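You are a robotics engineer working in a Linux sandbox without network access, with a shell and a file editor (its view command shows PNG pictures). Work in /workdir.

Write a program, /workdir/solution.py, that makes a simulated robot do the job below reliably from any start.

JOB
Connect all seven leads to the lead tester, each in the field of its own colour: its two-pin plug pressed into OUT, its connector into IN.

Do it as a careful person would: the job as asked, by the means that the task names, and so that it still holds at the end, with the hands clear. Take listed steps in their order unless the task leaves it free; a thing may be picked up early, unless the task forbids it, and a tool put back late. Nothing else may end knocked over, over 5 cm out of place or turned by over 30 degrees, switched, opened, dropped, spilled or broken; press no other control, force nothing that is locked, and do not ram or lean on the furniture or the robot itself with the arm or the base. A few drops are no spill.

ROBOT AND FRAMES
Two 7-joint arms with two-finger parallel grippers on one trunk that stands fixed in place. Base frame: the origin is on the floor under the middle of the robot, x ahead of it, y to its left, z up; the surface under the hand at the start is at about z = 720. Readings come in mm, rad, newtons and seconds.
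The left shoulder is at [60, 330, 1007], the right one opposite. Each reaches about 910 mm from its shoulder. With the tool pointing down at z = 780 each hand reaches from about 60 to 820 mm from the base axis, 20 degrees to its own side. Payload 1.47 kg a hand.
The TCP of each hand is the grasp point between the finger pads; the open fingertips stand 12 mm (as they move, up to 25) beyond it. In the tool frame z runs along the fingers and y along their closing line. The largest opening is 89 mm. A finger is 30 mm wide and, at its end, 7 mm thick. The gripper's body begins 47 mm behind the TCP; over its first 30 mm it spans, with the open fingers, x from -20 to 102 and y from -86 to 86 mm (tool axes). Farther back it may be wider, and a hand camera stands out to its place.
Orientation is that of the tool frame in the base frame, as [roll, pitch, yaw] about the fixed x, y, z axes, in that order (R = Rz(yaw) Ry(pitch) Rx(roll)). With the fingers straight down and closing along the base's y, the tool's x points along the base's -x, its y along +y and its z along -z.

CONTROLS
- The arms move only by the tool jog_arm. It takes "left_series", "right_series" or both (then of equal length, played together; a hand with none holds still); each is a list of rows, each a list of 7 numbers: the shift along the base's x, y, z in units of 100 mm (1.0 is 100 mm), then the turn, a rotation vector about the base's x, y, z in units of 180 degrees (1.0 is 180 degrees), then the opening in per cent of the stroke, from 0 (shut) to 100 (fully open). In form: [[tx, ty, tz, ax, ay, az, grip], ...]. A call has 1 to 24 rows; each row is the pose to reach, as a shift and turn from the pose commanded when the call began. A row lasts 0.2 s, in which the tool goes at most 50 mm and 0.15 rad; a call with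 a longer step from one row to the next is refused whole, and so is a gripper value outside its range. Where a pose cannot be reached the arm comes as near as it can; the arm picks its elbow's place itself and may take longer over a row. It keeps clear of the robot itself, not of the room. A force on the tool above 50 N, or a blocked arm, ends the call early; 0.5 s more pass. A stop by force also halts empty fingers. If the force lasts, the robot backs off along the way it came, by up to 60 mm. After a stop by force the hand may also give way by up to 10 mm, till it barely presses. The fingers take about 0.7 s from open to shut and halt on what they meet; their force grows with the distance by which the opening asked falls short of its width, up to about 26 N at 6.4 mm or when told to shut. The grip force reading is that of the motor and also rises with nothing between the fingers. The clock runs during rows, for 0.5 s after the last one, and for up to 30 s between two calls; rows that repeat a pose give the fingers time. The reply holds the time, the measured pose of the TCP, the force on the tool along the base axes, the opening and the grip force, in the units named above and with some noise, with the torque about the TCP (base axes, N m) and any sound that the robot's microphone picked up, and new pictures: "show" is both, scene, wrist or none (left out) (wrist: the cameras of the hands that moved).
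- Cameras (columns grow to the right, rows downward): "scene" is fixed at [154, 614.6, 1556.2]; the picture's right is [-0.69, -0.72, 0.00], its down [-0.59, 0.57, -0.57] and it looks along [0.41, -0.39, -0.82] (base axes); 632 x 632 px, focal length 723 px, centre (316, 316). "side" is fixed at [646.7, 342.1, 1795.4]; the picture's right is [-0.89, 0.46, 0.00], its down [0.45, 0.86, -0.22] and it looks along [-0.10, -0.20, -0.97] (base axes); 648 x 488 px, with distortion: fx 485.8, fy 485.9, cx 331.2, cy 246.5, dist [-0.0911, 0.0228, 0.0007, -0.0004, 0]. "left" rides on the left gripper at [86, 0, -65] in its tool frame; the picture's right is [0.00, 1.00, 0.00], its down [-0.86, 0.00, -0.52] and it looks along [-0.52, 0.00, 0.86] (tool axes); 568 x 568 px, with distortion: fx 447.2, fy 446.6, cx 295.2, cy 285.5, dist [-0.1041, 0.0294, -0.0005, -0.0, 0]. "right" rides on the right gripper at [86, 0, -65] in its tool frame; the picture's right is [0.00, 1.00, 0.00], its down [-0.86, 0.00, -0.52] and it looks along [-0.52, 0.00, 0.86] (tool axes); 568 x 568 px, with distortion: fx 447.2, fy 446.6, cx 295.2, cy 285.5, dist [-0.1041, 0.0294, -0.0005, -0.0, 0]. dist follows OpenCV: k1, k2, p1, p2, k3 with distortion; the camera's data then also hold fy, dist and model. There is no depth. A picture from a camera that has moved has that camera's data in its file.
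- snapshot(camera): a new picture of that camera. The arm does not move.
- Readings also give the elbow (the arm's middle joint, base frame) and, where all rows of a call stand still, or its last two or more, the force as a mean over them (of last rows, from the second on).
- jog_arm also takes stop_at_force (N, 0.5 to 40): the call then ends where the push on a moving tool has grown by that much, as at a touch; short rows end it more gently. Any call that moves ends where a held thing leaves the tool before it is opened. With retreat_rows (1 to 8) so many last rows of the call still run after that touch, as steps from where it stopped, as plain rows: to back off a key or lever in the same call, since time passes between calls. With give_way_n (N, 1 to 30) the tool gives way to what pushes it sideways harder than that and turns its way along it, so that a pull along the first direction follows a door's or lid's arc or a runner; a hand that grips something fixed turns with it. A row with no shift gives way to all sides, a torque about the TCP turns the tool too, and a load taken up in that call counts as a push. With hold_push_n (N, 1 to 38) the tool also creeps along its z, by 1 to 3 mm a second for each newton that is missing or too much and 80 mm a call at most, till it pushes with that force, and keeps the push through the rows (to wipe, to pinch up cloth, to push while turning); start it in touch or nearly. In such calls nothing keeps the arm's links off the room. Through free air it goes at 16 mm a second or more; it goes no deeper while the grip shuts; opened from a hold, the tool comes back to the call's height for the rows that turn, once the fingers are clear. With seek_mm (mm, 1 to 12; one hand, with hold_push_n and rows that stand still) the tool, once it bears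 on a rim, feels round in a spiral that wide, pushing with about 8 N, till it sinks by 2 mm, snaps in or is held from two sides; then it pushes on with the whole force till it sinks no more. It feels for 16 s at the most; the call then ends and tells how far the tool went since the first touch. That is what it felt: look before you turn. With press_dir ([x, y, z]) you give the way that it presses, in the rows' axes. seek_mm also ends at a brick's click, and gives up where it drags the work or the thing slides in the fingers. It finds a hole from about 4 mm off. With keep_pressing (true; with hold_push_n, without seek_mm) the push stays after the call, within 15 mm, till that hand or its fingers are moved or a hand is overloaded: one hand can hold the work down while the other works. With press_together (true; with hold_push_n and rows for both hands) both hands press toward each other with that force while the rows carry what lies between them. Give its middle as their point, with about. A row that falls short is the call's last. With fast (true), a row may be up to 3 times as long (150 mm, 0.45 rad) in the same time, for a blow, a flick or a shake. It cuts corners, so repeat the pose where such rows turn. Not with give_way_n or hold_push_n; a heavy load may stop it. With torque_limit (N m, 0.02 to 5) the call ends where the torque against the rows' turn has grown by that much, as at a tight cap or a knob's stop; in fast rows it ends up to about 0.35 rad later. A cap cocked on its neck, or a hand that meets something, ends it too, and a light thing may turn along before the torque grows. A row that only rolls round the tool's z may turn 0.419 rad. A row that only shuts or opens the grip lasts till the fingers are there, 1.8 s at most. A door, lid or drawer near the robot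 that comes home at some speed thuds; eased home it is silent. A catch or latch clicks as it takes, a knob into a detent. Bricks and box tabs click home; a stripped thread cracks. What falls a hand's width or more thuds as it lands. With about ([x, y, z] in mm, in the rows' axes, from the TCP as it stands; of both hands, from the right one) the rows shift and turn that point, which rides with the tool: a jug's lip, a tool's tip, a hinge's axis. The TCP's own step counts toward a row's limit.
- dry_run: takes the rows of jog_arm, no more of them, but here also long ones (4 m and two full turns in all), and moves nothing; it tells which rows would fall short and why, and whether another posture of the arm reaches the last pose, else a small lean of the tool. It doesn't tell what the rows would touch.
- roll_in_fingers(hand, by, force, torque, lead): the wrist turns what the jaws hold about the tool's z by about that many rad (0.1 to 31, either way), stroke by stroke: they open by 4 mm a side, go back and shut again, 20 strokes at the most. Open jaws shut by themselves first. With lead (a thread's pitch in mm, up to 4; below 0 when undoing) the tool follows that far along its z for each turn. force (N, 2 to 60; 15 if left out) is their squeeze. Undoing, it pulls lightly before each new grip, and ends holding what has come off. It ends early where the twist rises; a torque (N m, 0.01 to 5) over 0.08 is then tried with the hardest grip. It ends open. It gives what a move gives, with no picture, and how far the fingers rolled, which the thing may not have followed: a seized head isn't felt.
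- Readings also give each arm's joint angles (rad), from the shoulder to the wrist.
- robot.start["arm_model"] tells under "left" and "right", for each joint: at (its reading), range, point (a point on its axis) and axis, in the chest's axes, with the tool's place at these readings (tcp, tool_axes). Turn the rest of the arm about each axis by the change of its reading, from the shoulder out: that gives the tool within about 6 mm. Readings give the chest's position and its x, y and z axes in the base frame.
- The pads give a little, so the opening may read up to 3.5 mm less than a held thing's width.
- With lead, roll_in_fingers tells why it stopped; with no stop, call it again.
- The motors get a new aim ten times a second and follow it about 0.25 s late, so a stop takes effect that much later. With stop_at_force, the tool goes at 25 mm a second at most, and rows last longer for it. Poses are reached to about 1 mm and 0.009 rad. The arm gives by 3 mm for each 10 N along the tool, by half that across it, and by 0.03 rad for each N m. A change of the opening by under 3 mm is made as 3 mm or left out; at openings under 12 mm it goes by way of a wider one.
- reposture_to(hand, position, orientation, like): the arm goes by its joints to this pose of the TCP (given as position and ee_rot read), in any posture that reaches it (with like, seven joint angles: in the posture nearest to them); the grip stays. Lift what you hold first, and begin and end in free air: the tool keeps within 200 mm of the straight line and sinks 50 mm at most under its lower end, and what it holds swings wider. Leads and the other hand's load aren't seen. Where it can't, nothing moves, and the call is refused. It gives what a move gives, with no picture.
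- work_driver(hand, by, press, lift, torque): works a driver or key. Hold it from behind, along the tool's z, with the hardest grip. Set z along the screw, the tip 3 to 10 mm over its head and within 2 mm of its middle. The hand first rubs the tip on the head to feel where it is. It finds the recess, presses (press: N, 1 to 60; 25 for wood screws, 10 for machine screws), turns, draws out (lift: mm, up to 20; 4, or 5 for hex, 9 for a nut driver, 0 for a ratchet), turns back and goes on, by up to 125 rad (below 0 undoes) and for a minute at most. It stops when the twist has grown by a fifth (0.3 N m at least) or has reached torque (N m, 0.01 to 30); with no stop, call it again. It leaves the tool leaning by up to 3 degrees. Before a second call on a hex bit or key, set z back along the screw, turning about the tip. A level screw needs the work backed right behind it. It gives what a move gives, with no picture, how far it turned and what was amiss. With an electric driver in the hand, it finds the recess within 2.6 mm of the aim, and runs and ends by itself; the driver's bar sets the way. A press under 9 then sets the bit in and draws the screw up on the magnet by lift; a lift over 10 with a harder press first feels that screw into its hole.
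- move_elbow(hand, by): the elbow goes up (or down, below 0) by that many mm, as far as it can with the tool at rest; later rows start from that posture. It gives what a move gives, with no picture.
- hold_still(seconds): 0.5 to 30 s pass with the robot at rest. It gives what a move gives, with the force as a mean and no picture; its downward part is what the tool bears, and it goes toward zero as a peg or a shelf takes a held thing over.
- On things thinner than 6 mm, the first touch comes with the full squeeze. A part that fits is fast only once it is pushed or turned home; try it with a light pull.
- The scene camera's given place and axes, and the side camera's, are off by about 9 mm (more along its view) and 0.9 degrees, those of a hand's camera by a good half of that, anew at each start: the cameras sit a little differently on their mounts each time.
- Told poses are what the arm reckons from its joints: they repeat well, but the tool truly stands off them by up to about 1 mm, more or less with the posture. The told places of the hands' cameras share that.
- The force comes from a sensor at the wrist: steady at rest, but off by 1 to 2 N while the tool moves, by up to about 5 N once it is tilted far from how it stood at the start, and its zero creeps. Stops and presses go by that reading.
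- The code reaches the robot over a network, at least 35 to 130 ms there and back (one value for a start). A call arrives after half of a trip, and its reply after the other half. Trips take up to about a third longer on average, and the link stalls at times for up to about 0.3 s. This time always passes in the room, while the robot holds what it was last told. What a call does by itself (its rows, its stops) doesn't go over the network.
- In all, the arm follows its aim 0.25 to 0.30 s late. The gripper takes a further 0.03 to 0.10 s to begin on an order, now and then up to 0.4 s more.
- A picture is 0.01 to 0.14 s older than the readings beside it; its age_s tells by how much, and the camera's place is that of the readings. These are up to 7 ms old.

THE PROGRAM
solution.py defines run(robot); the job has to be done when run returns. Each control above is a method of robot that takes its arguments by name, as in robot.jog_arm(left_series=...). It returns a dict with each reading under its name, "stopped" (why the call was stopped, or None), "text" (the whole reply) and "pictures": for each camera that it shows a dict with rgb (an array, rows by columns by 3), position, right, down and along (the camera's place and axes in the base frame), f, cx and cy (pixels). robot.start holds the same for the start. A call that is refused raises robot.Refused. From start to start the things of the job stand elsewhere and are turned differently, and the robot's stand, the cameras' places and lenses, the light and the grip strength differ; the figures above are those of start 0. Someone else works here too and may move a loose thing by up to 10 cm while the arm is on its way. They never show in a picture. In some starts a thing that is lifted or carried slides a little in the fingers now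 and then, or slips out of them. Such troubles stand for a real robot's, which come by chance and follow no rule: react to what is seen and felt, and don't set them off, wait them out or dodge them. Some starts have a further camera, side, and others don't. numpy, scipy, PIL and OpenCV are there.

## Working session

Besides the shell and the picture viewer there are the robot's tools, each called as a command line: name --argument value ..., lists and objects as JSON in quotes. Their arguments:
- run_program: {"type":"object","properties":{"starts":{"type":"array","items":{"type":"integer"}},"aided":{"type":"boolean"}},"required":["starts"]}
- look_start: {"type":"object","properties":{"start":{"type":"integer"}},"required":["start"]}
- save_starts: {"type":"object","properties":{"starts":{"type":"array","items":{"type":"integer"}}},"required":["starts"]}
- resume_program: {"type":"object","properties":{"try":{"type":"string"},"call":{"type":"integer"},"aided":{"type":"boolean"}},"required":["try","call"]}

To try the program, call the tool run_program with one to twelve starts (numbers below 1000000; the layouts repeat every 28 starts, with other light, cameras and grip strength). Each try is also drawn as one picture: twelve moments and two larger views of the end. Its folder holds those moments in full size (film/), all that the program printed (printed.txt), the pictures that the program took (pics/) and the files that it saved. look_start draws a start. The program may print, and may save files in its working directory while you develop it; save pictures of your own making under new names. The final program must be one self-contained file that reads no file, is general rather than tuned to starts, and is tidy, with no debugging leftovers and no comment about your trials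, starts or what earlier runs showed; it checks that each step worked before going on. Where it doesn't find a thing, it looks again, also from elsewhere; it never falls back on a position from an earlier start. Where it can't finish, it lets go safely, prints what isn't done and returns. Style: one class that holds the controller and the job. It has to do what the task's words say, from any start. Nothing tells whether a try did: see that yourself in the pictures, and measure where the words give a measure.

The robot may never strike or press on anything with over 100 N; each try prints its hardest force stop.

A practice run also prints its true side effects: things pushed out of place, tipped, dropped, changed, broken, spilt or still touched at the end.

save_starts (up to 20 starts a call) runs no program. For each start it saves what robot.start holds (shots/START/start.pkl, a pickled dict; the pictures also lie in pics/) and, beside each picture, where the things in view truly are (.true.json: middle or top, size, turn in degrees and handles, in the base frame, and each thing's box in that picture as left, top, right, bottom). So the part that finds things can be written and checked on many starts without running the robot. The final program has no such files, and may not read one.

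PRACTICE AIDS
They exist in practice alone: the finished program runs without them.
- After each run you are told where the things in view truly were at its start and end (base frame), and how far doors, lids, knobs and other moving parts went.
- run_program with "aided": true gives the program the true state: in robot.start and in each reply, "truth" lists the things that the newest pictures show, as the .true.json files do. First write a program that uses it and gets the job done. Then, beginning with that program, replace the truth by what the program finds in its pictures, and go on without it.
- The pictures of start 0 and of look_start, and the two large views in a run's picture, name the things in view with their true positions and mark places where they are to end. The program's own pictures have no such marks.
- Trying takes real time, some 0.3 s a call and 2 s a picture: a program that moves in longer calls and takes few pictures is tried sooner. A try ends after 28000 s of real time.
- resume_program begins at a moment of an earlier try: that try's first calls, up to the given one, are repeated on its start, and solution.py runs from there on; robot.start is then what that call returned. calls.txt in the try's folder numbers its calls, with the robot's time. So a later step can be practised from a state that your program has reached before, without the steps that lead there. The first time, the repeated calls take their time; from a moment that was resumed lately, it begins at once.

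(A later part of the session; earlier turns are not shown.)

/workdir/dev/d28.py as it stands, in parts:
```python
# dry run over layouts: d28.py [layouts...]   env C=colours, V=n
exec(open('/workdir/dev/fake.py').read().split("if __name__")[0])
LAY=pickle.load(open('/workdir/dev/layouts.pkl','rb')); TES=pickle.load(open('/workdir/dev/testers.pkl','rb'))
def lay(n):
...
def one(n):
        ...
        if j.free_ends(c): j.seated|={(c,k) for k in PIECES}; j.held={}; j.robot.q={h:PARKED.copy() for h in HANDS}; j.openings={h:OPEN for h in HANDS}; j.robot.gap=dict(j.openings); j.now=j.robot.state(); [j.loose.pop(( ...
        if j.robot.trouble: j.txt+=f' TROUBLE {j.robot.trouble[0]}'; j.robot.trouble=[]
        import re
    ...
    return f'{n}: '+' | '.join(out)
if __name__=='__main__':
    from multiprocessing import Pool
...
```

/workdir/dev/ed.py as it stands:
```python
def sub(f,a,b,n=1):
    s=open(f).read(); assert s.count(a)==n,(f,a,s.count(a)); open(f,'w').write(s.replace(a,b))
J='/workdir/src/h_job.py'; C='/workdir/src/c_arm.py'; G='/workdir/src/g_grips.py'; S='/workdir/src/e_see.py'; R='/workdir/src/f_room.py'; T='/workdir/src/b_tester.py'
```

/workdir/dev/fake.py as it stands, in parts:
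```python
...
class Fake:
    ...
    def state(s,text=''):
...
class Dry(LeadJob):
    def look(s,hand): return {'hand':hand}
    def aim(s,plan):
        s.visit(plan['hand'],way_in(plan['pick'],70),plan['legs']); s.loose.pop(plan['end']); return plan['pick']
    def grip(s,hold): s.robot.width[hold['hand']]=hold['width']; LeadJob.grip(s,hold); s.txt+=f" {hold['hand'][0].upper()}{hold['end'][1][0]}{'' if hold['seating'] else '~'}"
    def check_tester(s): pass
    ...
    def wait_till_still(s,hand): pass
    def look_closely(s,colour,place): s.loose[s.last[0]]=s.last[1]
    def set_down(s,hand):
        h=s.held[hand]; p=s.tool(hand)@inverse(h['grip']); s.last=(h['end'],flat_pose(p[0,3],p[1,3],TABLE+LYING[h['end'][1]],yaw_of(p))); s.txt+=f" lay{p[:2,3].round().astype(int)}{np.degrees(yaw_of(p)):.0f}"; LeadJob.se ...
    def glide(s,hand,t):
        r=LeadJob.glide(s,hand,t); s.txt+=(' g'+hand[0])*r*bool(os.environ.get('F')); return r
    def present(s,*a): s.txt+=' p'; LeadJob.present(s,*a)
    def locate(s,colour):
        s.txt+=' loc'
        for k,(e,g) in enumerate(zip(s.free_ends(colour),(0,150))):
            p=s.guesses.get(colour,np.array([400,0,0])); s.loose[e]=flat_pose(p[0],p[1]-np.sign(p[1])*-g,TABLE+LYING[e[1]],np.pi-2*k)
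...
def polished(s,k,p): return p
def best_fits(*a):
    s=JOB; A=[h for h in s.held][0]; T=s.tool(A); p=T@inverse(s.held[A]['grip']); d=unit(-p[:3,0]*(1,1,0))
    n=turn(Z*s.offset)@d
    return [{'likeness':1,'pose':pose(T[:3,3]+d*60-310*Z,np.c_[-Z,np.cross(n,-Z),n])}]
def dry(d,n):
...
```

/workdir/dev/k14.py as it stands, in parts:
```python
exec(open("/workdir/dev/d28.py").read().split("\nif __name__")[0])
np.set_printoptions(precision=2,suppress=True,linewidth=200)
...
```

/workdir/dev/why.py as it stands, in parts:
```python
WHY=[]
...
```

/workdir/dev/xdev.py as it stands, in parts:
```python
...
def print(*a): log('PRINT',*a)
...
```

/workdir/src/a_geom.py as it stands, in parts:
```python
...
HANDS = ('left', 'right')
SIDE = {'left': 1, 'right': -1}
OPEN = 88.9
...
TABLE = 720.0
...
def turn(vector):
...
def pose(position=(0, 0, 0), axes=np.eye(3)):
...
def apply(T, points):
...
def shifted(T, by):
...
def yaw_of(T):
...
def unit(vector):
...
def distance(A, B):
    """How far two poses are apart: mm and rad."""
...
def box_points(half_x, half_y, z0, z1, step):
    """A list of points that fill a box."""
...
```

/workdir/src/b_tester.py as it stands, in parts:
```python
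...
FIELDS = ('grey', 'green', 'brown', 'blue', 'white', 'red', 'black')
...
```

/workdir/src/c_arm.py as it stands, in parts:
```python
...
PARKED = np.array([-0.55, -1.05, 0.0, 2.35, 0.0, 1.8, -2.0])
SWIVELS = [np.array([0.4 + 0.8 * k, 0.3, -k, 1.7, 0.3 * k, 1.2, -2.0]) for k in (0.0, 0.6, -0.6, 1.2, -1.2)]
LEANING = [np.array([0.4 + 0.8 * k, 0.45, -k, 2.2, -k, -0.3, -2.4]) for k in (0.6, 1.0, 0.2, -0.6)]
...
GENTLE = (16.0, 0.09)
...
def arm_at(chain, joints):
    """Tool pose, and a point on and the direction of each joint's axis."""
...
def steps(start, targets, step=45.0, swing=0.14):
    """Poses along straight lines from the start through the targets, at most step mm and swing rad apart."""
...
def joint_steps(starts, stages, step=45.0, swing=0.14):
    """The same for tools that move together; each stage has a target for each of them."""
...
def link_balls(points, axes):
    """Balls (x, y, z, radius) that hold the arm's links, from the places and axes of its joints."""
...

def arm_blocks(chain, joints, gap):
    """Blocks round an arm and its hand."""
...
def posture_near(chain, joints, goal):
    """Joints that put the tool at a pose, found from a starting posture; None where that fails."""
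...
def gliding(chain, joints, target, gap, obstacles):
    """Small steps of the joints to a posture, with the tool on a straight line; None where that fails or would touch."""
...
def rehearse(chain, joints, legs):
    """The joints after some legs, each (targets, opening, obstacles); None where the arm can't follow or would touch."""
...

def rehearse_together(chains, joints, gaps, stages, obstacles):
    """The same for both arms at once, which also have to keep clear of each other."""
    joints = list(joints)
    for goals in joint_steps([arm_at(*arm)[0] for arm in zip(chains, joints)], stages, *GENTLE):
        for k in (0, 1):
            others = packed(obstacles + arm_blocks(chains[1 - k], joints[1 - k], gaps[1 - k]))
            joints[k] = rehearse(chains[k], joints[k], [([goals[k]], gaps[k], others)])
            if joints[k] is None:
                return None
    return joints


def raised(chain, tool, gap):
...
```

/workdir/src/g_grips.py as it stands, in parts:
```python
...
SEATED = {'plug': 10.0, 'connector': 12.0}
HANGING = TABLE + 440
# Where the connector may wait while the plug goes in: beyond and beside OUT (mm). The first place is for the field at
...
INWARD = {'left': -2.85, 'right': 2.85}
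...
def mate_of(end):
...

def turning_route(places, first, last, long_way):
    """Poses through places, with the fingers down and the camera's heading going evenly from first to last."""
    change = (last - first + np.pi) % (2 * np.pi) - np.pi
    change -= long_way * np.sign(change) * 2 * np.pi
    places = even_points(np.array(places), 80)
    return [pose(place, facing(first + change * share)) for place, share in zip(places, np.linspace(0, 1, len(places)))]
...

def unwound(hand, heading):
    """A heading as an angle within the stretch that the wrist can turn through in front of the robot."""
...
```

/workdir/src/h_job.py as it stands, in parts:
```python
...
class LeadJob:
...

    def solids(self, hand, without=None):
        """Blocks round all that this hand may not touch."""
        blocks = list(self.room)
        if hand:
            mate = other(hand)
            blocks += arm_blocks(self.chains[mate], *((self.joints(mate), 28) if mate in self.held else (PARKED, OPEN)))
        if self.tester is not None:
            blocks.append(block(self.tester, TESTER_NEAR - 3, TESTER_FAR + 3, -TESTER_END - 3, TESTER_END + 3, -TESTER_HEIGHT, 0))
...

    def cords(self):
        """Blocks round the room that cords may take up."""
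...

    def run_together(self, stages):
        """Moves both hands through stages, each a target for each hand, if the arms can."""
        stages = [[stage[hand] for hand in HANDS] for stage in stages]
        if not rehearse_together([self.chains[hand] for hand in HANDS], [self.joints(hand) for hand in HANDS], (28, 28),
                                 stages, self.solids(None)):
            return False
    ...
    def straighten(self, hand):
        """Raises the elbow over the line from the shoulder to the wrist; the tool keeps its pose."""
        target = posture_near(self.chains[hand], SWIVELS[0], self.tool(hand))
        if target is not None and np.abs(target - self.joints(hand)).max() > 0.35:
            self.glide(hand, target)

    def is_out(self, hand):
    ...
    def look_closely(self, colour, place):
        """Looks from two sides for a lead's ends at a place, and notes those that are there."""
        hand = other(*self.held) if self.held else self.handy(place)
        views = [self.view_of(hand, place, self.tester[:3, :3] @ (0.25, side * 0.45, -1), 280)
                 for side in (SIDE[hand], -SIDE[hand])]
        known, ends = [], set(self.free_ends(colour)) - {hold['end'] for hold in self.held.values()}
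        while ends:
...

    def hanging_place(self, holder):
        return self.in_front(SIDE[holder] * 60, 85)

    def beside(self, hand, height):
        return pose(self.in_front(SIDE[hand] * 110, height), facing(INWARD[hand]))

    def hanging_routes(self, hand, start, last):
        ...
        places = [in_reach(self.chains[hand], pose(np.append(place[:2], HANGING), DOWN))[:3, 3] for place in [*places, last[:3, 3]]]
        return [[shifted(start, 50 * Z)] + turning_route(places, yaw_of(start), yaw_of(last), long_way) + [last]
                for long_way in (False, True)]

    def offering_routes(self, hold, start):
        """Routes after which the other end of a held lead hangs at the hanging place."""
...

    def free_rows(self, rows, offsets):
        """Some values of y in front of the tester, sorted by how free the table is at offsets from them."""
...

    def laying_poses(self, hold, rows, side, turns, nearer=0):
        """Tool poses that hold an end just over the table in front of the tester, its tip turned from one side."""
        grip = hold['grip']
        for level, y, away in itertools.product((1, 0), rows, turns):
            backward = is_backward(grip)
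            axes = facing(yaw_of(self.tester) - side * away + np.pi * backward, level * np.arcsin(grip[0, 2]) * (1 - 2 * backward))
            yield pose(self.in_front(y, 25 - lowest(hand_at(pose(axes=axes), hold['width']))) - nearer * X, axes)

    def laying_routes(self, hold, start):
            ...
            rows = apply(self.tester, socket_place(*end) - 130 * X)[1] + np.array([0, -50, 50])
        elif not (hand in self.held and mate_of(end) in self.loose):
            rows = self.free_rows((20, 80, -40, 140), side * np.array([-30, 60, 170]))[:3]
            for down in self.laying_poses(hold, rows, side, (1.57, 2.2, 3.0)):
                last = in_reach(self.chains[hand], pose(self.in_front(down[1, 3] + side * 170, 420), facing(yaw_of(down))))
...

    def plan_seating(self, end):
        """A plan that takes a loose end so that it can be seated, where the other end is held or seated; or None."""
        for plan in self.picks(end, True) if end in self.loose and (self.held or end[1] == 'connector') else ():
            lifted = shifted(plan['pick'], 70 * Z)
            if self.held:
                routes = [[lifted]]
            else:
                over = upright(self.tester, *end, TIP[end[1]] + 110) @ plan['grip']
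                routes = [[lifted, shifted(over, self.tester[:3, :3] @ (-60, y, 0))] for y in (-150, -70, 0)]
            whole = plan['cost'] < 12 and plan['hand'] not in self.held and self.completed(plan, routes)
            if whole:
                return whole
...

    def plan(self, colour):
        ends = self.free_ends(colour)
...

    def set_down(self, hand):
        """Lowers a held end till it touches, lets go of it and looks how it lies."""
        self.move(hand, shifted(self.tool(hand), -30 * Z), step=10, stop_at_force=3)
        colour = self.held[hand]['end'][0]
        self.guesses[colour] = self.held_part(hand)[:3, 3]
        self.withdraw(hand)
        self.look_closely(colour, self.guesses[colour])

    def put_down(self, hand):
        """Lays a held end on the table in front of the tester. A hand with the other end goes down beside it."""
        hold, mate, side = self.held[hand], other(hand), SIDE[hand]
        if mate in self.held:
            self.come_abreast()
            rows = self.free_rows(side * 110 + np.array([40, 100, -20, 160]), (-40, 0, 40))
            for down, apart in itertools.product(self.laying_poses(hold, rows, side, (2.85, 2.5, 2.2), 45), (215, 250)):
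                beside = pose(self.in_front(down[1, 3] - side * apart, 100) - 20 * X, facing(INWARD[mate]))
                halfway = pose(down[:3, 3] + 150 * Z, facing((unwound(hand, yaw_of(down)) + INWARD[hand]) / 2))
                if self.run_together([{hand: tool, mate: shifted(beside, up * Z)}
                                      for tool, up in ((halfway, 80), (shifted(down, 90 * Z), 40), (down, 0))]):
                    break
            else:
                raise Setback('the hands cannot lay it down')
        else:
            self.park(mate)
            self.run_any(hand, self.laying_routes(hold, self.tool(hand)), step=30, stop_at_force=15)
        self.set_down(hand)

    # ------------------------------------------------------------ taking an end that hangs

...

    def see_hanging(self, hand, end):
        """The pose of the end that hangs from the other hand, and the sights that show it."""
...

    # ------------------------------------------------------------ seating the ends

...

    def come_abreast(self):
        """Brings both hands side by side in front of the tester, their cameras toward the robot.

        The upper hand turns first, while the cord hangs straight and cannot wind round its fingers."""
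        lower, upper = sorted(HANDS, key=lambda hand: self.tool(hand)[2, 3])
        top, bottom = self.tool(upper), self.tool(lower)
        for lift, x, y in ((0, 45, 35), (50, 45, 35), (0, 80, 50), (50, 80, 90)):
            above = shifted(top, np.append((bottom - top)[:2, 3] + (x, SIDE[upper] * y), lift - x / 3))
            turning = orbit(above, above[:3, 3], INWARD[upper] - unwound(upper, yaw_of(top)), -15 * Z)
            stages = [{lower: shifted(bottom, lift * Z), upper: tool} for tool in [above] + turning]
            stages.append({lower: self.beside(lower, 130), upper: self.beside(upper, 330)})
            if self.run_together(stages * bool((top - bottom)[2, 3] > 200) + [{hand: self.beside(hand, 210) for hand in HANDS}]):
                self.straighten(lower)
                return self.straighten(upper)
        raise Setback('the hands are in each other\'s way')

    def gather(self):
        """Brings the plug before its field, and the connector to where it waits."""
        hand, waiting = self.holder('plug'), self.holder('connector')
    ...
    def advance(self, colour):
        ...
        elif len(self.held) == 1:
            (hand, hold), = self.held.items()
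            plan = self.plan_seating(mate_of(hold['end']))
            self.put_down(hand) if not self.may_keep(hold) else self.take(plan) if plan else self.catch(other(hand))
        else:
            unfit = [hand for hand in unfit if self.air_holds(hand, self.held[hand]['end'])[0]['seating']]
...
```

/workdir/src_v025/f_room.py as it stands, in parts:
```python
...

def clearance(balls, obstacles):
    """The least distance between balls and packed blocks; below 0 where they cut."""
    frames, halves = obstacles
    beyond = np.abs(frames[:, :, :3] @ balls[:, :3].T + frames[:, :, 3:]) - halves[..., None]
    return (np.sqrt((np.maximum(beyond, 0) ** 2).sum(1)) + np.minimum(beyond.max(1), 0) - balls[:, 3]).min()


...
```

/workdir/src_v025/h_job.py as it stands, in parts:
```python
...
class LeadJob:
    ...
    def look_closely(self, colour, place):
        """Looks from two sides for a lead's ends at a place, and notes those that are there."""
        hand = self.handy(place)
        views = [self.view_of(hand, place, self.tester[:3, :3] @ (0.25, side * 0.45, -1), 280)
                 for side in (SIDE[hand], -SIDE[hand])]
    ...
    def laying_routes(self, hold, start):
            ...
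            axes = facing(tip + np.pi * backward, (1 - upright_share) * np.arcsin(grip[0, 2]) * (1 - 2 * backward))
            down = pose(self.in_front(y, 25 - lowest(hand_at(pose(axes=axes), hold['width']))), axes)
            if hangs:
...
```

```bash
cd /workdir; cp -r src src_v027; cat > /tmp/e.py <<'E'
exec(open('/workdir/dev/ed.py').read())
s=open(J).read()
def cut(a,b):
    i=s.index(a); return s[i:s.index(b,i)]
# --- solids with a foreseen posture of the other arm
sub(J,'''    def solids(self, hand, without=None):
        """Blocks round all that this hand may not touch."""
        blocks = list(self.room)
        if hand:
            mate = other(hand)
            blocks += arm_blocks(self.chains[mate], *((self.joints(mate), 28) if mate in self.held else (PARKED, OPEN)))
''','''    def solids(self, hand, without=None, foreseen=None):
        """Blocks round all that this hand may not touch; the other arm is parked, holds still or has foreseen joints."""
        blocks = list(self.room)
        if hand:
            mate = other(hand)
            joints = self.joints(mate) if foreseen is None else foreseen
            blocks += arm_blocks(self.chains[mate], *((joints, 28) if mate in self.held else (PARKED, OPEN)))
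''')
sub(J,cut("    def glide(","    def run_together("),'''    def glide(self, hand, postures):
        """Takes an arm by its joints through postures that lie close together."""
        for posture in postures:
            if not self.reposture(hand, arm_at(self.chains[hand], posture)[0], posture):
                raise Setback('the arm cannot change its posture')

    def run_any(self, hand, routes, step=45.0, swing=0.14, beyond=(), **options):
        """Runs the first of some routes that the arm can follow without touching anything; False if there is none.

        The arm must be able to go on through the poses beyond. If need be, it takes another posture on the first leg."""
        chain, gap, solids, routes = self.chains[hand], self.gap(hand), packed(self.solids(hand)), list(routes)
        for seed, route in itertools.product([None] + SWIVELS + LEANING, routes):
            found = passage(chain, self.joints(hand), seed, [(steps(route[0], [*route, *beyond], step, swing), gap, solids)])
            if found:
                self.glide(hand, found[0])
                self.go(hand, *route, step=step, swing=swing, **options)
                return True
        return False

''')
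sub(J,'''        target = posture_near(self.chains[hand], SWIVELS[0], self.tool(hand))
        if target is not None and np.abs(target - self.joints(hand)).max() > 0.35:
            self.glide(hand, target)
''','''        legs = [([self.tool(hand)], self.gap(hand), packed(self.solids(hand)))]
        found = passage(self.chains[hand], self.joints(hand), SWIVELS[0], legs)
        if found and len(found[0]) > 1:
            self.glide(hand, found[0])
''')
sub(C,'''def rehearse_together(''','''def passage(chain, joints, seed, legs):
    """The postures through which the arm glides to the first pose of some legs, and its joints after the legs; or None.

    It arrives in a posture like the seed. With no seed it takes no postures, and just follows the tool there."""
    targets, gap, obstacles = legs[0]
    start = joints if seed is None else posture_near(chain, seed, targets[0])
    last = None if start is None else rehearse(chain, start, legs)
    postures = [] if last is None or seed is None else gliding(chain, joints, start, gap, obstacles)
    return None if last is None or postures is None else (postures, last)


def rehearse_together(''')
# --- hanging place
sub(J,'''    def hanging_place(self, holder):
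        return self.in_front(SIDE[holder] * 60, 85)
''','''    def hanging_place(self, holder, height=130):
        return self.in_front(SIDE[holder] * 60, height)
''')
sub(G,"HANGING = TABLE + 440","HANGING = TABLE + 440")
sub(J,cut("    def plan_seating(","    def plan("),'''    def plan_seating(self, end):
        """A plan that takes a loose connector to its socket, where its plug is seated; or None."""
        for plan in self.picks(end, True) if end in self.loose and end[1] == 'connector' else ():
            over = upright(self.tester, *end, TIP[end[1]] + 110) @ plan['grip']
            routes = [[shifted(plan['pick'], 70 * Z), shifted(over, self.tester[:3, :3] @ (-60, y, 0))] for y in (-150, -70, 0)]
            whole = plan['cost'] < 12 and self.completed(plan, routes)
            if whole:
                return whole
        return None

''')
sub(J,"        elif not (hand in self.held and mate_of(end) in self.loose):\n","        else:\n")
sub(J,cut("    def set_down(","    # ------------------------------------------------------------ taking an end that hangs"),'''    def set_down(self, hand):
        """Lowers a held end till it touches and lets go of it. Where that frees the lead, looks how it lies."""
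        self.move(hand, shifted(self.tool(hand), -30 * Z), step=10, stop_at_force=3)
        colour = self.held[hand]['end'][0]
        self.guesses[colour] = self.held_part(hand)[:3, 3]
        self.withdraw(hand)
        if not self.held:
            self.look_closely(colour, self.guesses[colour])

    def put_down(self, hand):
        """Lays a held end on the table in front of the tester. A hand with the other end goes down beside it."""
        hold, mate, side = self.held[hand], other(hand), SIDE[hand]
        if mate in self.held:
            self.come_abreast()
            axes = facing(INWARD[hand])
            height = 18 - min(lowest(hand_at(pose(axes=axes), hold['width'])), -35 * hold['seating'])
            if not any(self.run_together([{hand: pose(self.in_front(y, height) - 20 * X, axes),
                                           mate: pose(self.in_front(y - side * 190, 190), facing(INWARD[mate]))}])
                       for y in self.free_rows(side * np.array([110, 60, 160, 10]), (-40, 0, 40))):
                raise Setback('the hands cannot lay it down')
        else:
            self.park(mate)
            self.run_any(hand, self.laying_routes(hold, self.tool(hand)), step=30, stop_at_force=15)
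        self.set_down(hand)

''')
sub(J,"        hand = other(*self.held) if self.held else self.handy(place)\n","        hand = self.handy(place)\n")
sub(J,"known, ends = [], set(self.free_ends(colour)) - {hold['end'] for hold in self.held.values()}","known, ends = [], self.free_ends(colour)")
sub(J,"def laying_poses(self, hold, rows, side, turns, nearer=0):","def laying_poses(self, hold, rows, side):")
sub(J,"itertools.product((1, 0), rows, turns)","itertools.product((1, 0), rows, (1.57, 2.2, 3.0))")
sub(J,"hold['width']))) - nearer * X, axes)","hold['width']))), axes)")
sub(J,"rows, side, (1.57, 2.2, 3.0)):","rows, side):",2)
sub(J,cut("    def see_hanging(","    # ------------------------------------------------------------ seating the ends"),'''    def see_hanging(self, hand, end, place):
        """The pose of the end that hangs from the other hand near a place, and the sights that show it."""
        holder = other(hand)
        for shift in (0 * X, (-30, -SIDE[holder] * 50, -10), (0, SIDE[holder] * 100, 0)):
            self.run_any(holder, [[shifted(self.tool(holder), shift)]] if any(shift) else [], step=12)
            if any(self.visit(hand, looking_at(place, unit(np.array([slope, 0, -1])), reach, np.pi + SIDE[hand] * 0.4))
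                   for slope, reach in ((0.9, 300), (1.2, 320), (1.7, 320), (2.4, 300))):
                self.wait_till_still(holder)
                sights = self.sights([self.look(holder), self.look(hand)], end[0], hanging=True)
                for stance in ('hanging', 'any'):
                    for fit in best_fits(sights, [end[1]], box_points(110, 130, -90, 100, 5) + place, 2, stance):
                        if fit['likeness'] > 0.3 and fit['pose'][2, 3] > TABLE + 35:
                            return polished(sights, end[1], fit['pose']), sights
        raise Setback('its hanging end is not in sight')

    def approaches(self, hand, end, part):
        """Each hold of a hanging end, with that end's pose for the face to take it by; the flatter approach first."""
        faces = sorted((part, rolled(part, 180)), key=lambda face: face[2, 2])
        return [(hold, face) for hold, face in itertools.product(self.air_holds(hand, end), faces)
                if -0.92 < (face @ hold['grip'])[2, 2] < 0]

    def catching(self, hand, hold, face, foreseen=None):
        """The postures by which a hand gets before a hanging end, if it can take it so and carry it off; else None."""
        chain, solids = self.chains[hand], self.solids(hand, foreseen=foreseen)
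        wide, near = (packed(solids + [block(pose(apply(face, -45 * X)), -x, x, -y, y, 0, 260)]) for x, y in ((30, 30), (5, 5)))
        way = [face @ hold['grip'] @ pose(-back * Z) for back in (130, 60, 0)]
        legs = [(way[:1], OPEN, wide), (way[1:], hold['width'] + 30, near)]
        back = [([self.abreast(hand, way[-1])], hold['width'], packed(self.solids(None)))]
        for seed in [None] + SWIVELS + LEANING if -0.9 < SIDE[hand] * bearing(way[0]) < 0.3 else ():
            found = passage(chain, self.joints(hand), seed, legs)
            if found and any(passage(chain, found[1], seed, back) for seed in (None, SWIVELS[0])):
                return found[0]
        return None

    def present(self, hand, end, part):
        """Moves the holding hand so that this hand can take the hanging end; returns where that will hang."""
        holder, choices = other(hand), []
        for (rank, (hold, face)), height, aside in itertools.product(enumerate(self.approaches(hand, end, part)), (130, 180), (0.2, 0.5)):
            for angle in both_ways(bearing(face @ hold['grip']), -SIDE[hand] * aside):
                choices.append((abs(angle) + 0.4 * rank + height / 100 + 3 * aside, angle, height, hold, face))
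        clear = packed(self.solids(None))
        for _, angle, height, hold, face in sorted(choices, key=lambda choice: choice[0]):
            place = self.hanging_place(holder, height)
            route = orbit(self.tool(holder), part[:3, 3], angle, place - part[:3, 3])
            joints = rehearse(self.chains[holder], self.joints(holder), [(route, 28, clear)]) if abs(angle) < 5 else None
            if joints is not None and all(self.catching(hand, hold, pose(place, turn(Z * (angle + error)) @ face[:3, :3]), joints)
                                          is not None for error in (-0.2, 0.2)):
                if not self.run_any(holder, [route], step=12, swing=0.1):
                    self.park(hand)
                    self.go(holder, *route, step=12, swing=0.1)
                return place
        raise Setback('its hanging end cannot be got at')

    def close_in(self, hold, part, sights):
        """Looks once more at a hanging end from close by, and grips it. Where it sits askew, the hand turns round it."""
        hand, (colour, kind) = hold['hand'], hold['end']
        self.go(hand, part @ hold['grip'] @ pose(-130 * Z))
        part = polished(sights + self.sights([self.look(hand)], colour, hanging=True), kind, part)
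        self.go(hand, part @ hold['grip'] @ pose(-60 * Z), opening=hold['width'] + 30)
        self.go(hand, part @ hold['grip'], step=20)
        for skew in (16, -16):
            if not 1.5 < self.shut(hold) < 8:
                break
            self.go(hand, opening=hold['width'] + 14)
            self.run_any(hand, [[rolled(part, skew) @ hold['grip']]], swing=0.06, rest=5)
        self.grip(hold)

    def catch(self, hand):
        """Takes the end that hangs from the other hand."""
        holder = other(hand)
        end, place = mate_of(self.held[holder]['end']), self.hanging_place(holder)
        if distance(self.tool(holder), self.offering(self.held[holder]))[0] > 30:
            self.park(hand)
            if not self.run_any(holder, self.offering_routes(self.held[holder], self.tool(holder)), step=30):
                raise Setback('the hand cannot lift it')
        self.straighten(holder)
        for _ in range(4):
            part, sights = self.see_hanging(hand, end, place)
            for hold, face in self.approaches(hand, end, part):
                postures = self.catching(hand, hold, face)
                if postures is not None:
                    self.glide(hand, postures)
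                    return self.close_in(hold, face, sights)
            place = self.present(hand, end, part)
        raise Setback('its hanging end cannot be got at')

''')
sub(J,cut("    def offering_routes(","    def free_rows("),'''    def offering(self, hold):
        """The tool pose at which the other end of a held lead hangs at the hanging place."""
        hand = hold['hand']
        return pose(self.hanging_place(hand) + (55, 0, 310), facing(INWARD[hand] * is_backward(hold['grip'])))

    def offering_routes(self, hold, start):
        return self.hanging_routes(hold['hand'], start, self.offering(hold))

''')
sub(J,'''    def beside(self, hand, height):
        return pose(self.in_front(SIDE[hand] * 110, height), facing(INWARD[hand]))
''','''    def abreast(self, hand, caught):
        """Where a hand goes first with an end that it has caught at a pose."""
        return pose(caught[:3, 3] + (0, SIDE[hand] * 70, 70), facing(INWARD[hand]))
''')
sub(J,cut("    def come_abreast(","    def gather("),'''    def come_abreast(self):
        """Brings both hands side by side in front of the tester, their cameras toward the robot.

        The upper hand turns first, while the cord runs down from it and cannot wind round its fingers."""
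        lower, upper = sorted(HANDS, key=lambda hand: self.tool(hand)[2, 3])
        top, bottom = self.tool(upper), self.tool(lower)
        if (top - bottom)[2, 3] > 150:
            places = [bottom[:3, 3] + (x, SIDE[upper] * y, z) for x, y, z in ((45, 150, 210), (90, 150, 200), (45, 190, 180))]
            turns = both_ways(yaw_of(top), INWARD[upper])
            if (self.run_any(upper, [[tool] + orbit(tool, place, angle, 0 * Z) for place in places
                                     for tool in [pose(place, top[:3, :3])] for angle in turns], 25)):
                self.run_any(lower, [[self.abreast(lower, bottom)]], 25)
        if not self.run_together([{hand: pose(self.in_front(SIDE[hand] * 110, 210), facing(INWARD[hand])) for hand in HANDS}]):
            raise Setback('the hands are in each other\\'s way')
        for hand in HANDS:
            self.straighten(hand)

''')
sub(J,'''            (hand, hold), = self.held.items()
            plan = self.plan_seating(mate_of(hold['end']))
            self.put_down(hand) if not self.may_keep(hold) else self.take(plan) if plan else self.catch(other(hand))
''','''            (hand, hold), = self.held.items()
            self.catch(other(hand)) if self.may_keep(hold) else self.put_down(hand)
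''')
g=open(G).read()
i=g.index("def unwound"); open(G,'w').write(g[:i].rstrip()+'\n')
sub(G,'''def turning_route(places, first, last, long_way):
    """Poses through places, with the fingers down and the camera's heading going evenly from first to last."""
    change = (last - first + np.pi) % (2 * np.pi) - np.pi
    change -= long_way * np.sign(change) * 2 * np.pi
''','''def both_ways(first, last):
    """The short and the long turn from one heading to another."""
    change = (last - first + np.pi) % (2 * np.pi) - np.pi
    return change, change - np.copysign(2 * np.pi, change)


def turning_route(places, first, change):
    """Poses through places, with the fingers down and the camera's heading changing evenly."""
''')
sub(J,'''        return [[shifted(start, 50 * Z)] + turning_route(places, yaw_of(start), yaw_of(last), long_way) + [last]
                for long_way in (False, True)]''','''        return [[shifted(start, 50 * Z)] + turning_route(places, yaw_of(start), change) + [last]
                for change in both_ways(yaw_of(start), yaw_of(last))]''')
F='/workdir/dev/fake.py'
sub(F,'''    def glide(s,hand,t):
        r=LeadJob.glide(s,hand,t); s.txt+=(' g'+hand[0])*r*bool(os.environ.get('F')); return r
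    def present(s,*a): s.txt+=' p'; LeadJob.present(s,*a)''','''    def glide(s,hand,t):
        LeadJob.glide(s,hand,t); s.txt+=(f' g{hand[0]}{len(t)}')*bool(t)*bool(os.environ.get('F'))
    def present(s,*a): s.txt+=' p'; return LeadJob.present(s,*a)
    def catch(s,hand):
        r=s.rng; k=np.radians(r.uniform(*eval(os.environ.get('K','(25,58)'))) if mate_of(s.held[other(hand)]['end']) in s.kinked or os.environ.get('K') else r.uniform(0,10)); a=r.uniform(0,7)
        s.kink=turn(np.array([np.cos(a),np.sin(a),0])*k); s.off=r.normal(0,1,3)*(20,30,15); s.offset=r.uniform(-1.57,1.57) if k>0.2 else s.offset; s.txt+=f' ^{np.degrees(k):.0f}'*bool(k>0.2); LeadJob.catch(s,hand)''')
sub(F,"    def look(s,hand): return","    kinked=set(); rng=np.random.default_rng(int(os.environ.get('S',0)))\n    def look(s,hand): return")
sub(F,"s.robot.width[hold['hand']]=hold['width']; LeadJob.grip","s.kinked=s.kinked|{hold['end']}; s.robot.width[hold['hand']]=hold['width']; LeadJob.grip")
sub(F,'''    n=turn(Z*s.offset)@d
    return [{'likeness':1,'pose':pose(T[:3,3]+d*60-310*Z,np.c_[-Z,np.cross(n,-Z),n])}]''','''    W=turn(Z*np.arctan2(d[1],d[0]))
    return [{'likeness':1,'pose':pose(T[:3,3]+W@((60,0,-310)+s.off+s.rng.normal(0,5,3)),W@turn(Z*(s.offset+s.rng.normal(0,0.13)))@s.kink@np.c_[-Z,Y,X])}]''')
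E
python /tmp/e.py; grep -n "beside\|unwound" src/*.py; time K='(20,58)' F=1 python dev/d28.py 0 1 | sed 's/ lay\[[^]]*\]-\?[0-9]*//g'
```

```text
src/e_see.py:4:# Colours are taken relative to the bare table beside them: mean contrast() and the spread of its brightness.
src/g_grips.py:10:# Where the connector may wait while the plug goes in: beyond and beside OUT (mm). The first place is for the field at
src/h_job.py:367:            beside = min(min(y, min(taken) - 150), max(y, max(taken) + 110), key=lambda beside: abs(beside - y))
src/h_job.py:368:            places = apply(self.tester, [(x, beside, 0), (-170, beside, 0)])
src/h_job.py:530:        """Lays a held end on the table in front of the tester. A hand with the other end goes down beside it."""
0: bro Lp~ ^44 gl2 p gr5 Rc downL gr2 ^48 gl6 Lp | blu Lp~ ^43 p Rc downL [are in each other's way] FAILED | whi Rc ^55 gr3 Lp gl2 gr2 gl6 | red Lp ^23 gl2 p Rc gl3 gl6 | bla Rp ^23 p gl6 Lc gl7 gl8 gl7
1: bro Lp ^44 gl2 p [its hanging end cannot be got at] FAILED | blu Lp~ ^51 gl6 p Rc downL gl3 gr2 ^43 p Lp gl2 gr2 | whi Rc ^55 Lp gl2 gl5 | red Lp ^23 gl2 p Rc gl3 | bla Rp ^23 p gl6 Lc gl5
real	0m13.392s
user	0m21.871s
sys	0m0.228s
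```

```bash
cd /workdir; K='(20,58)' F=1 V=4 python dev/d28.py 0 1 | sed 's/ lay\[[^]]*\]-\?[0-9]*//g' | cut -c1-220
```

```text
0: bro Lp~ ^44 gl2 p gr5 Rc downL gr2 ^48 gl6 Lp | blu Lp~ ^43 p Rc downL [are in each other's way]
     leg0.2 touch [ 415.  161. 1163.] block1 at [ 500. 1038. 1250.] half [1000.  462. 1250.] ball248/251 [ 244.  518. 1278.   58.] by -0.5
     leg0.2 touch [ 415.  161. 1163.] block1 at [ 500. 1038. 1250.] half [1000.  462. 1250.] ball248/251 [ 244.  518. 1278.   58.] by -0.5
     leg0.3 touch [ 467.  190. 1137.] block1 at [ 500. 1038. 1250.] half [1000.  462. 1250.] ball248/251 [ 252.  529. 1265.   58.] by -10.5
     leg0.3 touch [ 467.  190. 1137.] block1 at [ 500. 1038. 1250.] half [1000.  462. 1250.] ball248/251 [ 252.  529. 1265.   58.] by -10.5
 FAILED | whi Rc ^55 gr3 Lp gl2 gr2 gl6 | red Lp ^23 gl2 p Rc gl3 gl6 | bla Rp ^23 p gl6 Lc gl7 gl8 gl7
1: bro Lp ^44 gl2 p [its hanging end cannot be got at]
     leg0.10 touch [ 288.   41. 1039.] block3 at [-110.    0.  900.] half [ 90.  70. 900.] ball252/267 [ -13. -107. 1250.   55.] by -17.6
     leg1.10 touch [ 288.   41. 1039.] block3 at [-110.    0.  900.] half [ 90.  70. 900.] ball252/267 [ -13. -107. 1250.   55.] by -17.6
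     leg0.5 reach [251.  53. 919.] q=[-0.1, -0.08, 1.68, 2.48, -1.26, 1.16, -0.44] err=2.5
     leg0.0 touch [233.  59. 859.] block3 at [-110.    0.  900.] half [ 90.  70. 900.] ball255/267 [-11.  37. 941.  55.] by -45.5
 FAILED | blu Lp~ ^51 gl6 p Rc downL gl3 gr2 ^43 p Lp gl2 gr2 | whi Rc ^55 Lp gl2 gl5 | red Lp ^23 gl2 p Rc gl3 | bla Rp ^23 p gl6 Lc gl5
```

```bash
cd /workdir; cat >> dev/why.py <<'E'
_gl=gliding
def gliding(*a):
    r=_gl(*a)
    if r is None: WHY.append(f'glide {a[1].round(1).tolist()} -> {a[2].round(1).tolist()}')
    return r
E
K='(20,58)' F=1 V=70 python dev/d28.py 0 | sed 's/ lay\[[^]]*\]-\?[0-9]*//g' | cut -c1-150 | awk '{k=$1" "$2" "$6; if(k!=p) print; p=k}' | head -40
```

```text
0: bro Lp~ ^44 gl2 p gr5 Rc downL gr2 ^48 gl6 Lp | blu Lp~ ^43 p Rc downL [are in each other's way]
     leg0.2 touch [ 415.  161. 1163.] block1 at [ 500. 1038. 1250.] half [1000.  462. 1250.] ball248/251 [ 244.  518. 1278.   58.] by -0.5
     leg0.3 touch [ 467.  190. 1137.] block1 at [ 500. 1038. 1250.] half [1000.  462. 1250.] ball248/251 [ 252.  529. 1265.   58.] by -10.5
     leg0.2 touch [ 407.  167. 1157.] block1 at [ 500. 1038. 1250.] half [1000.  462. 1250.] ball248/251 [ 243.  528. 1273.   58.] by -9.5
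     glide [-0.9, 0.5, 2.1, 1.4, -0.5, 1.9, -1.7] -> [0.3, -0.2, -0.0, 1.8, -0.0, 1.5, -2.5]
     leg0.48 jump [ 447.  219. 1126.] q=[-0.78, -0.39, 0.83, 1.82, 0.29, 1.59, 2.97]
     glide [-0.9, 0.5, 2.1, 1.4, -0.5, 1.9, -1.7] -> [0.3, -0.1, -0.0, 1.7, -0.0, 1.5, -2.6]
     leg0.47 jump [ 492.  219. 1116.] q=[-1.05, -0.26, 1.12, 1.71, 0.24, 1.55, 2.88]
     glide [-0.9, 0.5, 2.1, 1.4, -0.5, 1.9, -1.7] -> [0.3, -0.3, -0.1, 2.0, -0.0, 1.5, -2.6]
     leg0.51 reach [ 447.  259. 1096.] q=[-1.13, -0.61, 0.94, 1.93, 0.48, 1.6, 3.04] err=0.2
     glide [-0.9, 0.5, 2.1, 1.4, -0.5, 1.9, -1.7] -> [1.0, -0.3, -0.6, 1.8, -0.2, 1.6, -2.4]
     leg0.47 jump [ 447.  219. 1126.] q=[-0.28, -0.27, 0.46, 1.83, 0.12, 1.55, 3.0]
     glide [-0.9, 0.5, 2.1, 1.4, -0.5, 1.9, -1.7] -> [0.9, -0.1, -0.6, 1.7, -0.1, 1.5, -2.5]
     leg0.47 reach [ 492.  219. 1116.] q=[-0.41, -0.12, 0.61, 1.72, 0.07, 1.52, 3.03] err=0.0
     glide [-0.9, 0.5, 2.1, 1.4, -0.5, 1.9, -1.7] -> [0.9, -0.4, -0.6, 2.0, -0.2, 1.5, -2.5]
     leg0.47 reach [ 447.  259. 1096.] q=[0.16, -0.28, 0.02, 1.96, 0.0, 1.46, 3.01] err=0.1
     glide [-0.9, 0.5, 2.1, 1.4, -0.5, 1.9, -1.7] -> [-0.4, -0.3, 0.5, 1.8, 0.1, 1.6, -2.7]
     leg0.36 touch [ 447.  219. 1126.] block3 at [-110.    0.  900.] half [ 90.  70. 900.] ball243/251 [  13.  115. 1206.   58.] by -2.7
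     glide [-0.9, 0.5, 2.1, 1.4, -0.5, 1.9, -1.7] -> [-0.4, -0.1, 0.6, 1.7, 0.1, 1.5, -2.6]
     leg0.49 reach [ 492.  219. 1116.] q=[-1.2, -0.37, 1.19, 1.7, 0.34, 1.58, 3.04] err=0.2
     glide [-0.9, 0.5, 2.1, 1.4, -0.5, 1.9, -1.7] -> [-0.4, -0.3, 0.5, 2.0, 0.2, 1.5, -2.8]
     leg0.32 touch [ 447.  259. 1096.] block3 at [-110.    0.  900.] half [ 90.  70. 900.] ball243/251 [  10.  118. 1209.   58.] by -1.5
     glide [-0.9, 0.5, 2.1, 1.4, -0.5, 1.9, -1.7] -> [1.6, -0.5, -0.9, 1.8, -0.4, 1.6, -2.2]
     leg0.46 jump [ 447.  219. 1126.] q=[0.11, -0.24, 0.14, 1.83, 0.03, 1.55, 2.96]
     glide [-0.9, 0.5, 2.1, 1.4, -0.5, 1.9, -1.7] -> [1.6, -0.3, -1.2, 1.7, -0.3, 1.6, -2.3]
     leg0.46 reach [ 492.  219. 1116.] q=[0.97, -0.12, -0.66, 1.72, -0.08, 1.52, 3.03] err=0.1
     leg0.0 touch [ 447.  259. 1096.] block1 at [ 500. 1038. 1250.] half [1000.  462. 1250.] ball248/251 [ 133.  538. 1313.   58.] by -20.1
     glide [-0.9, 0.5, 2.1, 1.4, -0.5, 1.9, -1.7] -> [-0.9, -0.5, 0.9, 1.8, 0.4, 1.6, -2.9]
     leg0.11 touch [ 447.  219. 1126.] block3 at [-110.    0.  900.] half [ 90.  70. 900.] ball243/251 [  11.  118. 1209.   58.] by -1.4
     glide [-0.9, 0.5, 2.1, 1.4, -0.5, 1.9, -1.7] -> [-1.3, -0.4, 1.2, 1.7, 0.4, 1.6, -2.9]
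     leg0.17 touch [ 492.  219. 1116.] block16 at [ 230.  -28. 1154.] half [50. 50. 50.] ball247/251 [ 141.   36. 1231.   58.] by -7.6
     glide [-0.9, 0.5, 2.1, 1.4, -0.5, 1.9, -1.7] -> [-0.9, -0.5, 0.8, 1.9, 0.3, 1.5, -3.0]
     leg0.11 touch [ 447.  259. 1096.] block3 at [-110.    0.  900.] half [ 90.  70. 900.] ball243/251 [  11.  116. 1207.   58.] by -2.7
     glide [-0.9, 0.5, 2.1, 1.4, -0.5, 1.9, -1.7] -> [0.7, -0.3, -0.4, 1.8, -0.1, 1.6, -2.5]
     leg0.47 jump [ 447.  219. 1126.] q=[-0.49, -0.31, 0.63, 1.83, 0.18, 1.56, 2.95]
     glide [-0.9, 0.5, 2.1, 1.4, -0.5, 1.9, -1.7] -> [0.6, -0.1, -0.3, 1.7, -0.0, 1.5, -2.6]
     leg0.47 jump [ 492.  219. 1116.] q=[-0.83, -0.18, 0.97, 1.72, 0.15, 1.53, 2.96]
     glide [-0.9, 0.5, 2.1, 1.4, -0.5, 1.9, -1.7] -> [0.6, -0.3, -0.4, 2.0, -0.1, 1.5, -2.5]
     leg0.48 jump [ 447.  259. 1096.] q=[-0.57, -0.36, 0.61, 1.95, 0.2, 1.49, 2.94]
     glide [-0.9, 0.5, 2.1, 1.4, -0.5, 1.9, -1.7] -> [1.0, -0.3, -0.6, 1.8, -0.2, 1.6, -2.4]
```

```bash
cd /workdir; cat > /tmp/e.py <<'E'
exec(open('/workdir/dev/ed.py').read())
sub(R,'''def clearance(balls, obstacles):
    """The least distance between balls and packed blocks; below 0 where they cut."""
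    frames, halves = obstacles
    beyond = np.abs(frames[:, :, :3] @ balls[:, :3].T + frames[:, :, 3:]) - halves[..., None]
    return (np.sqrt((np.maximum(beyond, 0) ** 2).sum(1)) + np.minimum(beyond.max(1), 0) - balls[:, 3]).min()
''','''def clearance(balls, obstacles, axis=None):
    """The least distance between balls and packed blocks (with axis 1: each block); below 0 where they cut."""
    frames, halves = obstacles
    beyond = np.abs(frames[:, :, :3] @ balls[:, :3].T + frames[:, :, 3:]) - halves[..., None]
    return (np.sqrt((np.maximum(beyond, 0) ** 2).sum(1)) + np.minimum(beyond.max(1), 0) - balls[:, 3]).min(axis)


def eased(blocks, balls):
    """Packed blocks; those that some balls cut already are shrunk, so that the balls can get away from them."""
    frames, halves = packed(blocks)
    return frames, halves + 1.5 * np.minimum(clearance(balls, (frames, halves), 1) - 2, 0)[:, None]
''')
sub(C,'''def arm_blocks(''','''def arm_balls(chain, joints, gap):
    tool, *links = arm_at(chain, joints)
    return np.vstack([hand_at(tool, gap), link_balls(*links)])


def arm_blocks(''')
sub(C,'''    joints = list(joints)
    for goals in joint_steps([arm_at(*arm)[0] for arm in zip(chains, joints)], stages, *GENTLE):
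        for k in (0, 1):
            others = packed(obstacles + arm_blocks(chains[1 - k], joints[1 - k], gaps[1 - k]))
            joints[k] = rehearse(chains[k], joints[k], [([goals[k]], gaps[k], others)])
''','''    joints = list(joints)

    def others(k):
        return obstacles + arm_blocks(chains[1 - k], joints[1 - k], 28)

    halves = [eased(others(k), arm_balls(chains[k], joints[k], 28))[1] for k in (0, 1)]
    for goals in joint_steps([arm_at(*arm)[0] for arm in zip(chains, joints)], stages, *GENTLE):
        for k in (0, 1):
            joints[k] = rehearse(chains[k], joints[k], [([goals[k]], 28, (packed(others(k))[0], halves[k]))])
''')
sub(C,"def rehearse_together(chains, joints, gaps, stages, obstacles):\n    \"\"\"The same for both arms at once, which also have to keep clear of each other.","def rehearse_together(chains, joints, stages, obstacles):\n    \"\"\"Rehearses stages for both arms at once, each with an end in its hand; they have to keep clear of each other.")
sub(J,"for hand in HANDS], (28, 28),\n","for hand in HANDS],\n")
sub(J,'''    def cords(self):''','''    def surroundings(self, hand):
        return eased(self.solids(hand), arm_balls(self.chains[hand], self.joints(hand), self.gap(hand)))

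    def cords(self):''')
sub(J,"self.gap(hand), packed(self.solids(hand)), list(routes)","self.gap(hand), self.surroundings(hand), list(routes)")
sub(J,"legs = [([self.tool(hand)], self.gap(hand), packed(self.solids(hand)))]","legs = [([self.tool(hand)], self.gap(hand), self.surroundings(hand))]")
sub(J,'''            if joints is not None and all(self.catching(''','''            joints = joints if joints is None else posture_near(self.chains[holder], SWIVELS[0], route[-1])
            if joints is not None and all(self.catching(''')
sub(J,'''        self.straighten(holder)
        for _ in range(4):
''','''        for _ in range(4):
            self.straighten(holder)
''')
E
python /tmp/e.py
cat > dev/c28.py <<'E'
# catch + come_abreast on random kinks: c28.py N [case...]
exec(open('/workdir/dev/d28.py').read().split("if __name__")[0])
def case(i):
    global JOB
    r=np.random.default_rng(i); n=[k for k in range(28) if k!=23][i%27]; JOB=j=lay(n); j.rng=r; j.loose={}; k=r.integers(7); c=FIELDS[k]
    j.seated={(f,kind) for f in FIELDS[:k] for kind in PIECES}; hand=HANDS[r.integers(2)]
    kind=min(PIECES,key=lambda kind:j.role_cost(hand,(c,kind))); hold=j.air_holds(hand,(c,kind))[0]
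    if r.random()<0.3: hold=dict(hold,grip=spun(slanted_grip(0,10,-5,28),180*r.integers(2)))
    j.held={hand:hold}; j.robot.q[hand]=posture_near(j.chains[hand],SWIVELS[0],j.offering(hold)); j.robot.gap[hand]=j.robot.width[hand]=hold['width']; j.openings[hand]=0
    j.now=j.robot.state(); j.txt=f'{i}:L{n}{c[:3]} {hand[0]}{kind[0]}{"b"*is_backward(hold["grip"])}'; j.offset=r.uniform(-1.57,1.57); t=time.time()
    ok=j.attempt(j.catch,other(hand)) and j.attempt(j.come_abreast)
    if j.robot.trouble: j.txt+=f' TROUBLE {j.robot.trouble[0]}'; ok=False
    return ok,j.txt,j.robot.n,time.time()-t
if __name__=='__main__':
    from multiprocessing import Pool
    A=list(map(int,sys.argv[2:])) or range(int(sys.argv[1])); R=Pool(2).map(case,A,1)
    for r in R:
        if not r[0] or len(sys.argv)>2: print(r[1].replace('its hanging end ','').replace('the hands ',''))
    print('ok',sum(r[0] for r in R),'of',len(R),'presents',np.bincount([r[1].count(' p') for r in R]),'calls',np.mean([r[2] for r in R]),'time',np.mean([r[3] for r in R]).round(1),max(r[3] for r in R))
E
K='(20,58)' F=1 python dev/c28.py 100;  K='(0,12)' F=1 python dev/c28.py 60
```

```text
Traceback (most recent call last):
  File "/workdir/dev/c28.py", line 2, in <module>
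    exec(open('/workdir/dev/d28.py').read().split("if __name__")[0])
    ~~~~^^^^^^^^^^^^^^^^^^^^^^^^^^^^^^^^^^^^^^^^^^^^^^^^^^^^^^^^^^^^
  File "<string>", line 2
    exec(open('/workdir/dev/fake.py').read().split("
                                                   ^
SyntaxError: unterminated string literal (detected at line 2)
Traceback (most recent call last):
  File "/workdir/dev/c28.py", line 2, in <module>
    exec(open('/workdir/dev/d28.py').read().split("if __name__")[0])
    ~~~~^^^^^^^^^^^^^^^^^^^^^^^^^^^^^^^^^^^^^^^^^^^^^^^^^^^^^^^^^^^^
  File "<string>", line 2
    exec(open('/workdir/dev/fake.py').read().split("
                                                   ^
SyntaxError: unterminated string literal (detected at line 2)
```

```bash
cd /workdir; sed -i '2s/.*/exec(open("\/workdir\/dev\/d28.py").read().split("\\nif __name__")[0])/' dev/c28.py; K='(20,58)' F=1 python dev/c28.py 100;  K='(0,12)' F=1 python dev/c28.py 60
```

```text
14:L14gre rc ^53 p [cannot be got at]
42:L15gre rc ^46 p [cannot be got at]
46:L19blu rcb ^55 p [cannot be got at]
49:L22gre lp ^44 p [cannot be got at]
50:L24red rc ^57 p [cannot be got at]
56:L2bro rcb ^41 p [cannot be got at]
59:L5red rc ^34 p [cannot be got at]
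70:L16whi lp ^57 p [cannot be got at]
74:L20gre rc ^45 p [cannot be got at]
76:L22blu rc ^47 p [cannot be got at]
80:L27bla rpb ^42 p [cannot be got at]
97:L16gre rc ^57 p [cannot be got at]
99:L18bla rp ^57 p [cannot be got at]
ok 87 of 100 presents [23 75  2] calls 15.07 time 0.9 4.297734498977661
ok 60 of 60 presents [18 42] calls 15.466666666666667 time 0.2 0.37720394134521484
```

```bash
cd /workdir; cat > /tmp/t.py <<'E'
exec(open("/workdir/dev/c28.py").read().split("\nif __name__")[0])
import collections,re
_p=Dry.present
def present(s,hand,end,part):
    WHY.clear()
    try: return _p(s,hand,end,part)
    except Setback:
        ap=[(f@h['grip']) for h,f in s.approaches(hand,end,part)]
        print('  e/roll',[(int(np.degrees(np.arcsin(-T[2,2]))),int(np.degrees(np.arctan2(T[2,1],-T[2,0])))) for T in ap][:6], 'q',s.joints(hand),s.joints(other(hand)))
        print('  ',collections.Counter(re.sub(r'\.\d+ ',' ',w.split('[')[0])+' '.join(re.findall(r'block\d+',w)) for w in WHY).most_common(8)); raise
Dry.present=present
for i in (14,42,46,49,50,56,59,70,80): print(case(i)[1])
E
K='(20,58)' F=1 python /tmp/t.py
```

```text
  e/roll [(2, -10), (9, -10), (64, 156)] q [ 0.7 -0.4  0.3  2.3 -0.2  0.9 -1.7] [ 0.7  0.1 -0.1  1.4  0.   1.7  0.6]
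   [('leg0 touch block3', 35), ('leg0 touch block32', 26), ('ok', 18), ('leg0 touch block5', 15), ('leg1 touch block3', 9), ('leg0 reach ', 7), ('leg0 jump ', 5), ('glide ', 4)]
14:L14gre rc ^53 p [its hanging end cannot be got at]
  e/roll [(12, -35), (53, 77), (18, -37), (54, 86), (23, -38), (54, 96)] q [ 0.7 -0.4  0.4  2.3 -0.2  0.9 -1.7] [ 0.7  0.1 -0.1  1.4  0.   1.7  0.6]
   [('leg0 touch block30', 58), ('ok', 52), ('leg0 touch block3', 32), ('leg0 touch block5', 23), ('leg0 jump ', 22), ('leg1 touch block3', 21), ('glide ', 16), ('leg0 reach ', 11)]
42:L15gre rc ^46 p [its hanging end cannot be got at]
  e/roll [(6, -43), (46, 86), (11, -44), (46, 94), (16, -45), (45, 101)] q [ 0.7 -0.4  0.3  2.3 -0.2  0.9 -1.7] [ 0.5  0.1  0.1  1.4 -0.   1.7 -2.3]
   [('ok', 35), ('leg0 touch block3', 33), ('leg0 touch block36', 24), ('leg1 touch block3', 22), ('leg0 reach ', 16), ('glide ', 13), ('leg0 jump ', 9), ('leg1 jump ', 1)]
46:L19blu rcb ^55 p [its hanging end cannot be got at]
  e/roll [(1, -4), (11, -4), (21, -5)] q [ 0.7 -0.4  0.4  2.3 -0.2  0.9 -1.7] [ 0.6  0.  -0.   1.5 -0.   1.7  0.6]
   [('leg0 touch block3', 90), ('ok', 12), ('leg0 jump ', 9), ('leg0 touch block5', 6), ('leg0 reach ', 3)]
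49:L22gre lp ^44 p [its hanging end cannot be got at]
  e/roll [(5, 4), (60, -171)] q [ 0.7 -0.4  0.4  2.3 -0.1  0.9 -1.6] [ 0.6 -0.   0.   1.5  0.   1.7  0.6]
   [('leg0 touch block40', 32), ('leg0 touch block3', 28), ('ok', 8), ('leg1 touch block3', 4), ('leg0 reach ', 2)]
50:L24red rc ^57 p [its hanging end cannot be got at]
  e/roll [(7, 2), (14, 3), (21, 3)] q [ 0.7 -0.4  0.4  2.3 -0.1  0.9 -1.6] [ 0.5 -0.   0.1  1.5  0.   1.7 -2.2]
   [('leg0 touch block3', 60), ('ok', 22), ('leg0 reach ', 6), ('leg1 touch block3', 5), ('glide ', 4), ('leg0 touch block1', 3), ('leg1 jump ', 1), ('leg0 jump ', 1)]
56:L2bro rcb ^41 p [its hanging end cannot be got at]
  e/roll [(14, -8), (21, -9), (28, -9)] q [ 0.7 -0.4  0.4  2.3 -0.2  0.9 -1.7] [ 0.6 -0.  -0.   1.5 -0.   1.7  0.6]
   [('leg0 touch block3', 48), ('ok', 37), ('leg1 touch block3', 14), ('glide ', 10), ('leg0 jump ', 8), ('leg0 reach ', 5), ('leg1 reach ', 4), ('leg0 touch block1', 4)]
59:L5red rc ^34 p [its hanging end cannot be got at]
  e/roll [(66, -110), (1, 22), (61, -127), (66, -74), (64, -62), (10, 22)] q [ 0.7 -0.4  0.4  2.3 -0.2  0.9 -1.7] [ 0.6  0.  -0.   1.4  0.   1.7  0.6]
   [('leg0 touch block38', 131), ('leg0 touch block3', 41), ('ok', 24), ('leg1 touch block38', 17), ('leg0 jump ', 16), ('leg0 reach ', 12), ('leg1 reach ', 8), ('leg0 touch block5', 2)]
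70:L16whi lp ^57 p [its hanging end cannot be got at]
  e/roll [(2, 0), (12, 0), (66, 0), (22, 0)] q [ 0.7 -0.3  0.3  2.2 -0.2  0.9 -1.7] [ 0.5  0.2  0.1  1.3 -0.   1.7 -2.3]
   [('leg0 touch block5', 30), ('leg0 reach ', 14), ('ok', 11), ('leg1 reach ', 3), ('leg0 touch block3', 2), ('leg1 jump ', 2), ('leg0 jump ', 2), ('glide ', 1)]
80:L27bla rpb ^42 p [its hanging end cannot be got at]
```

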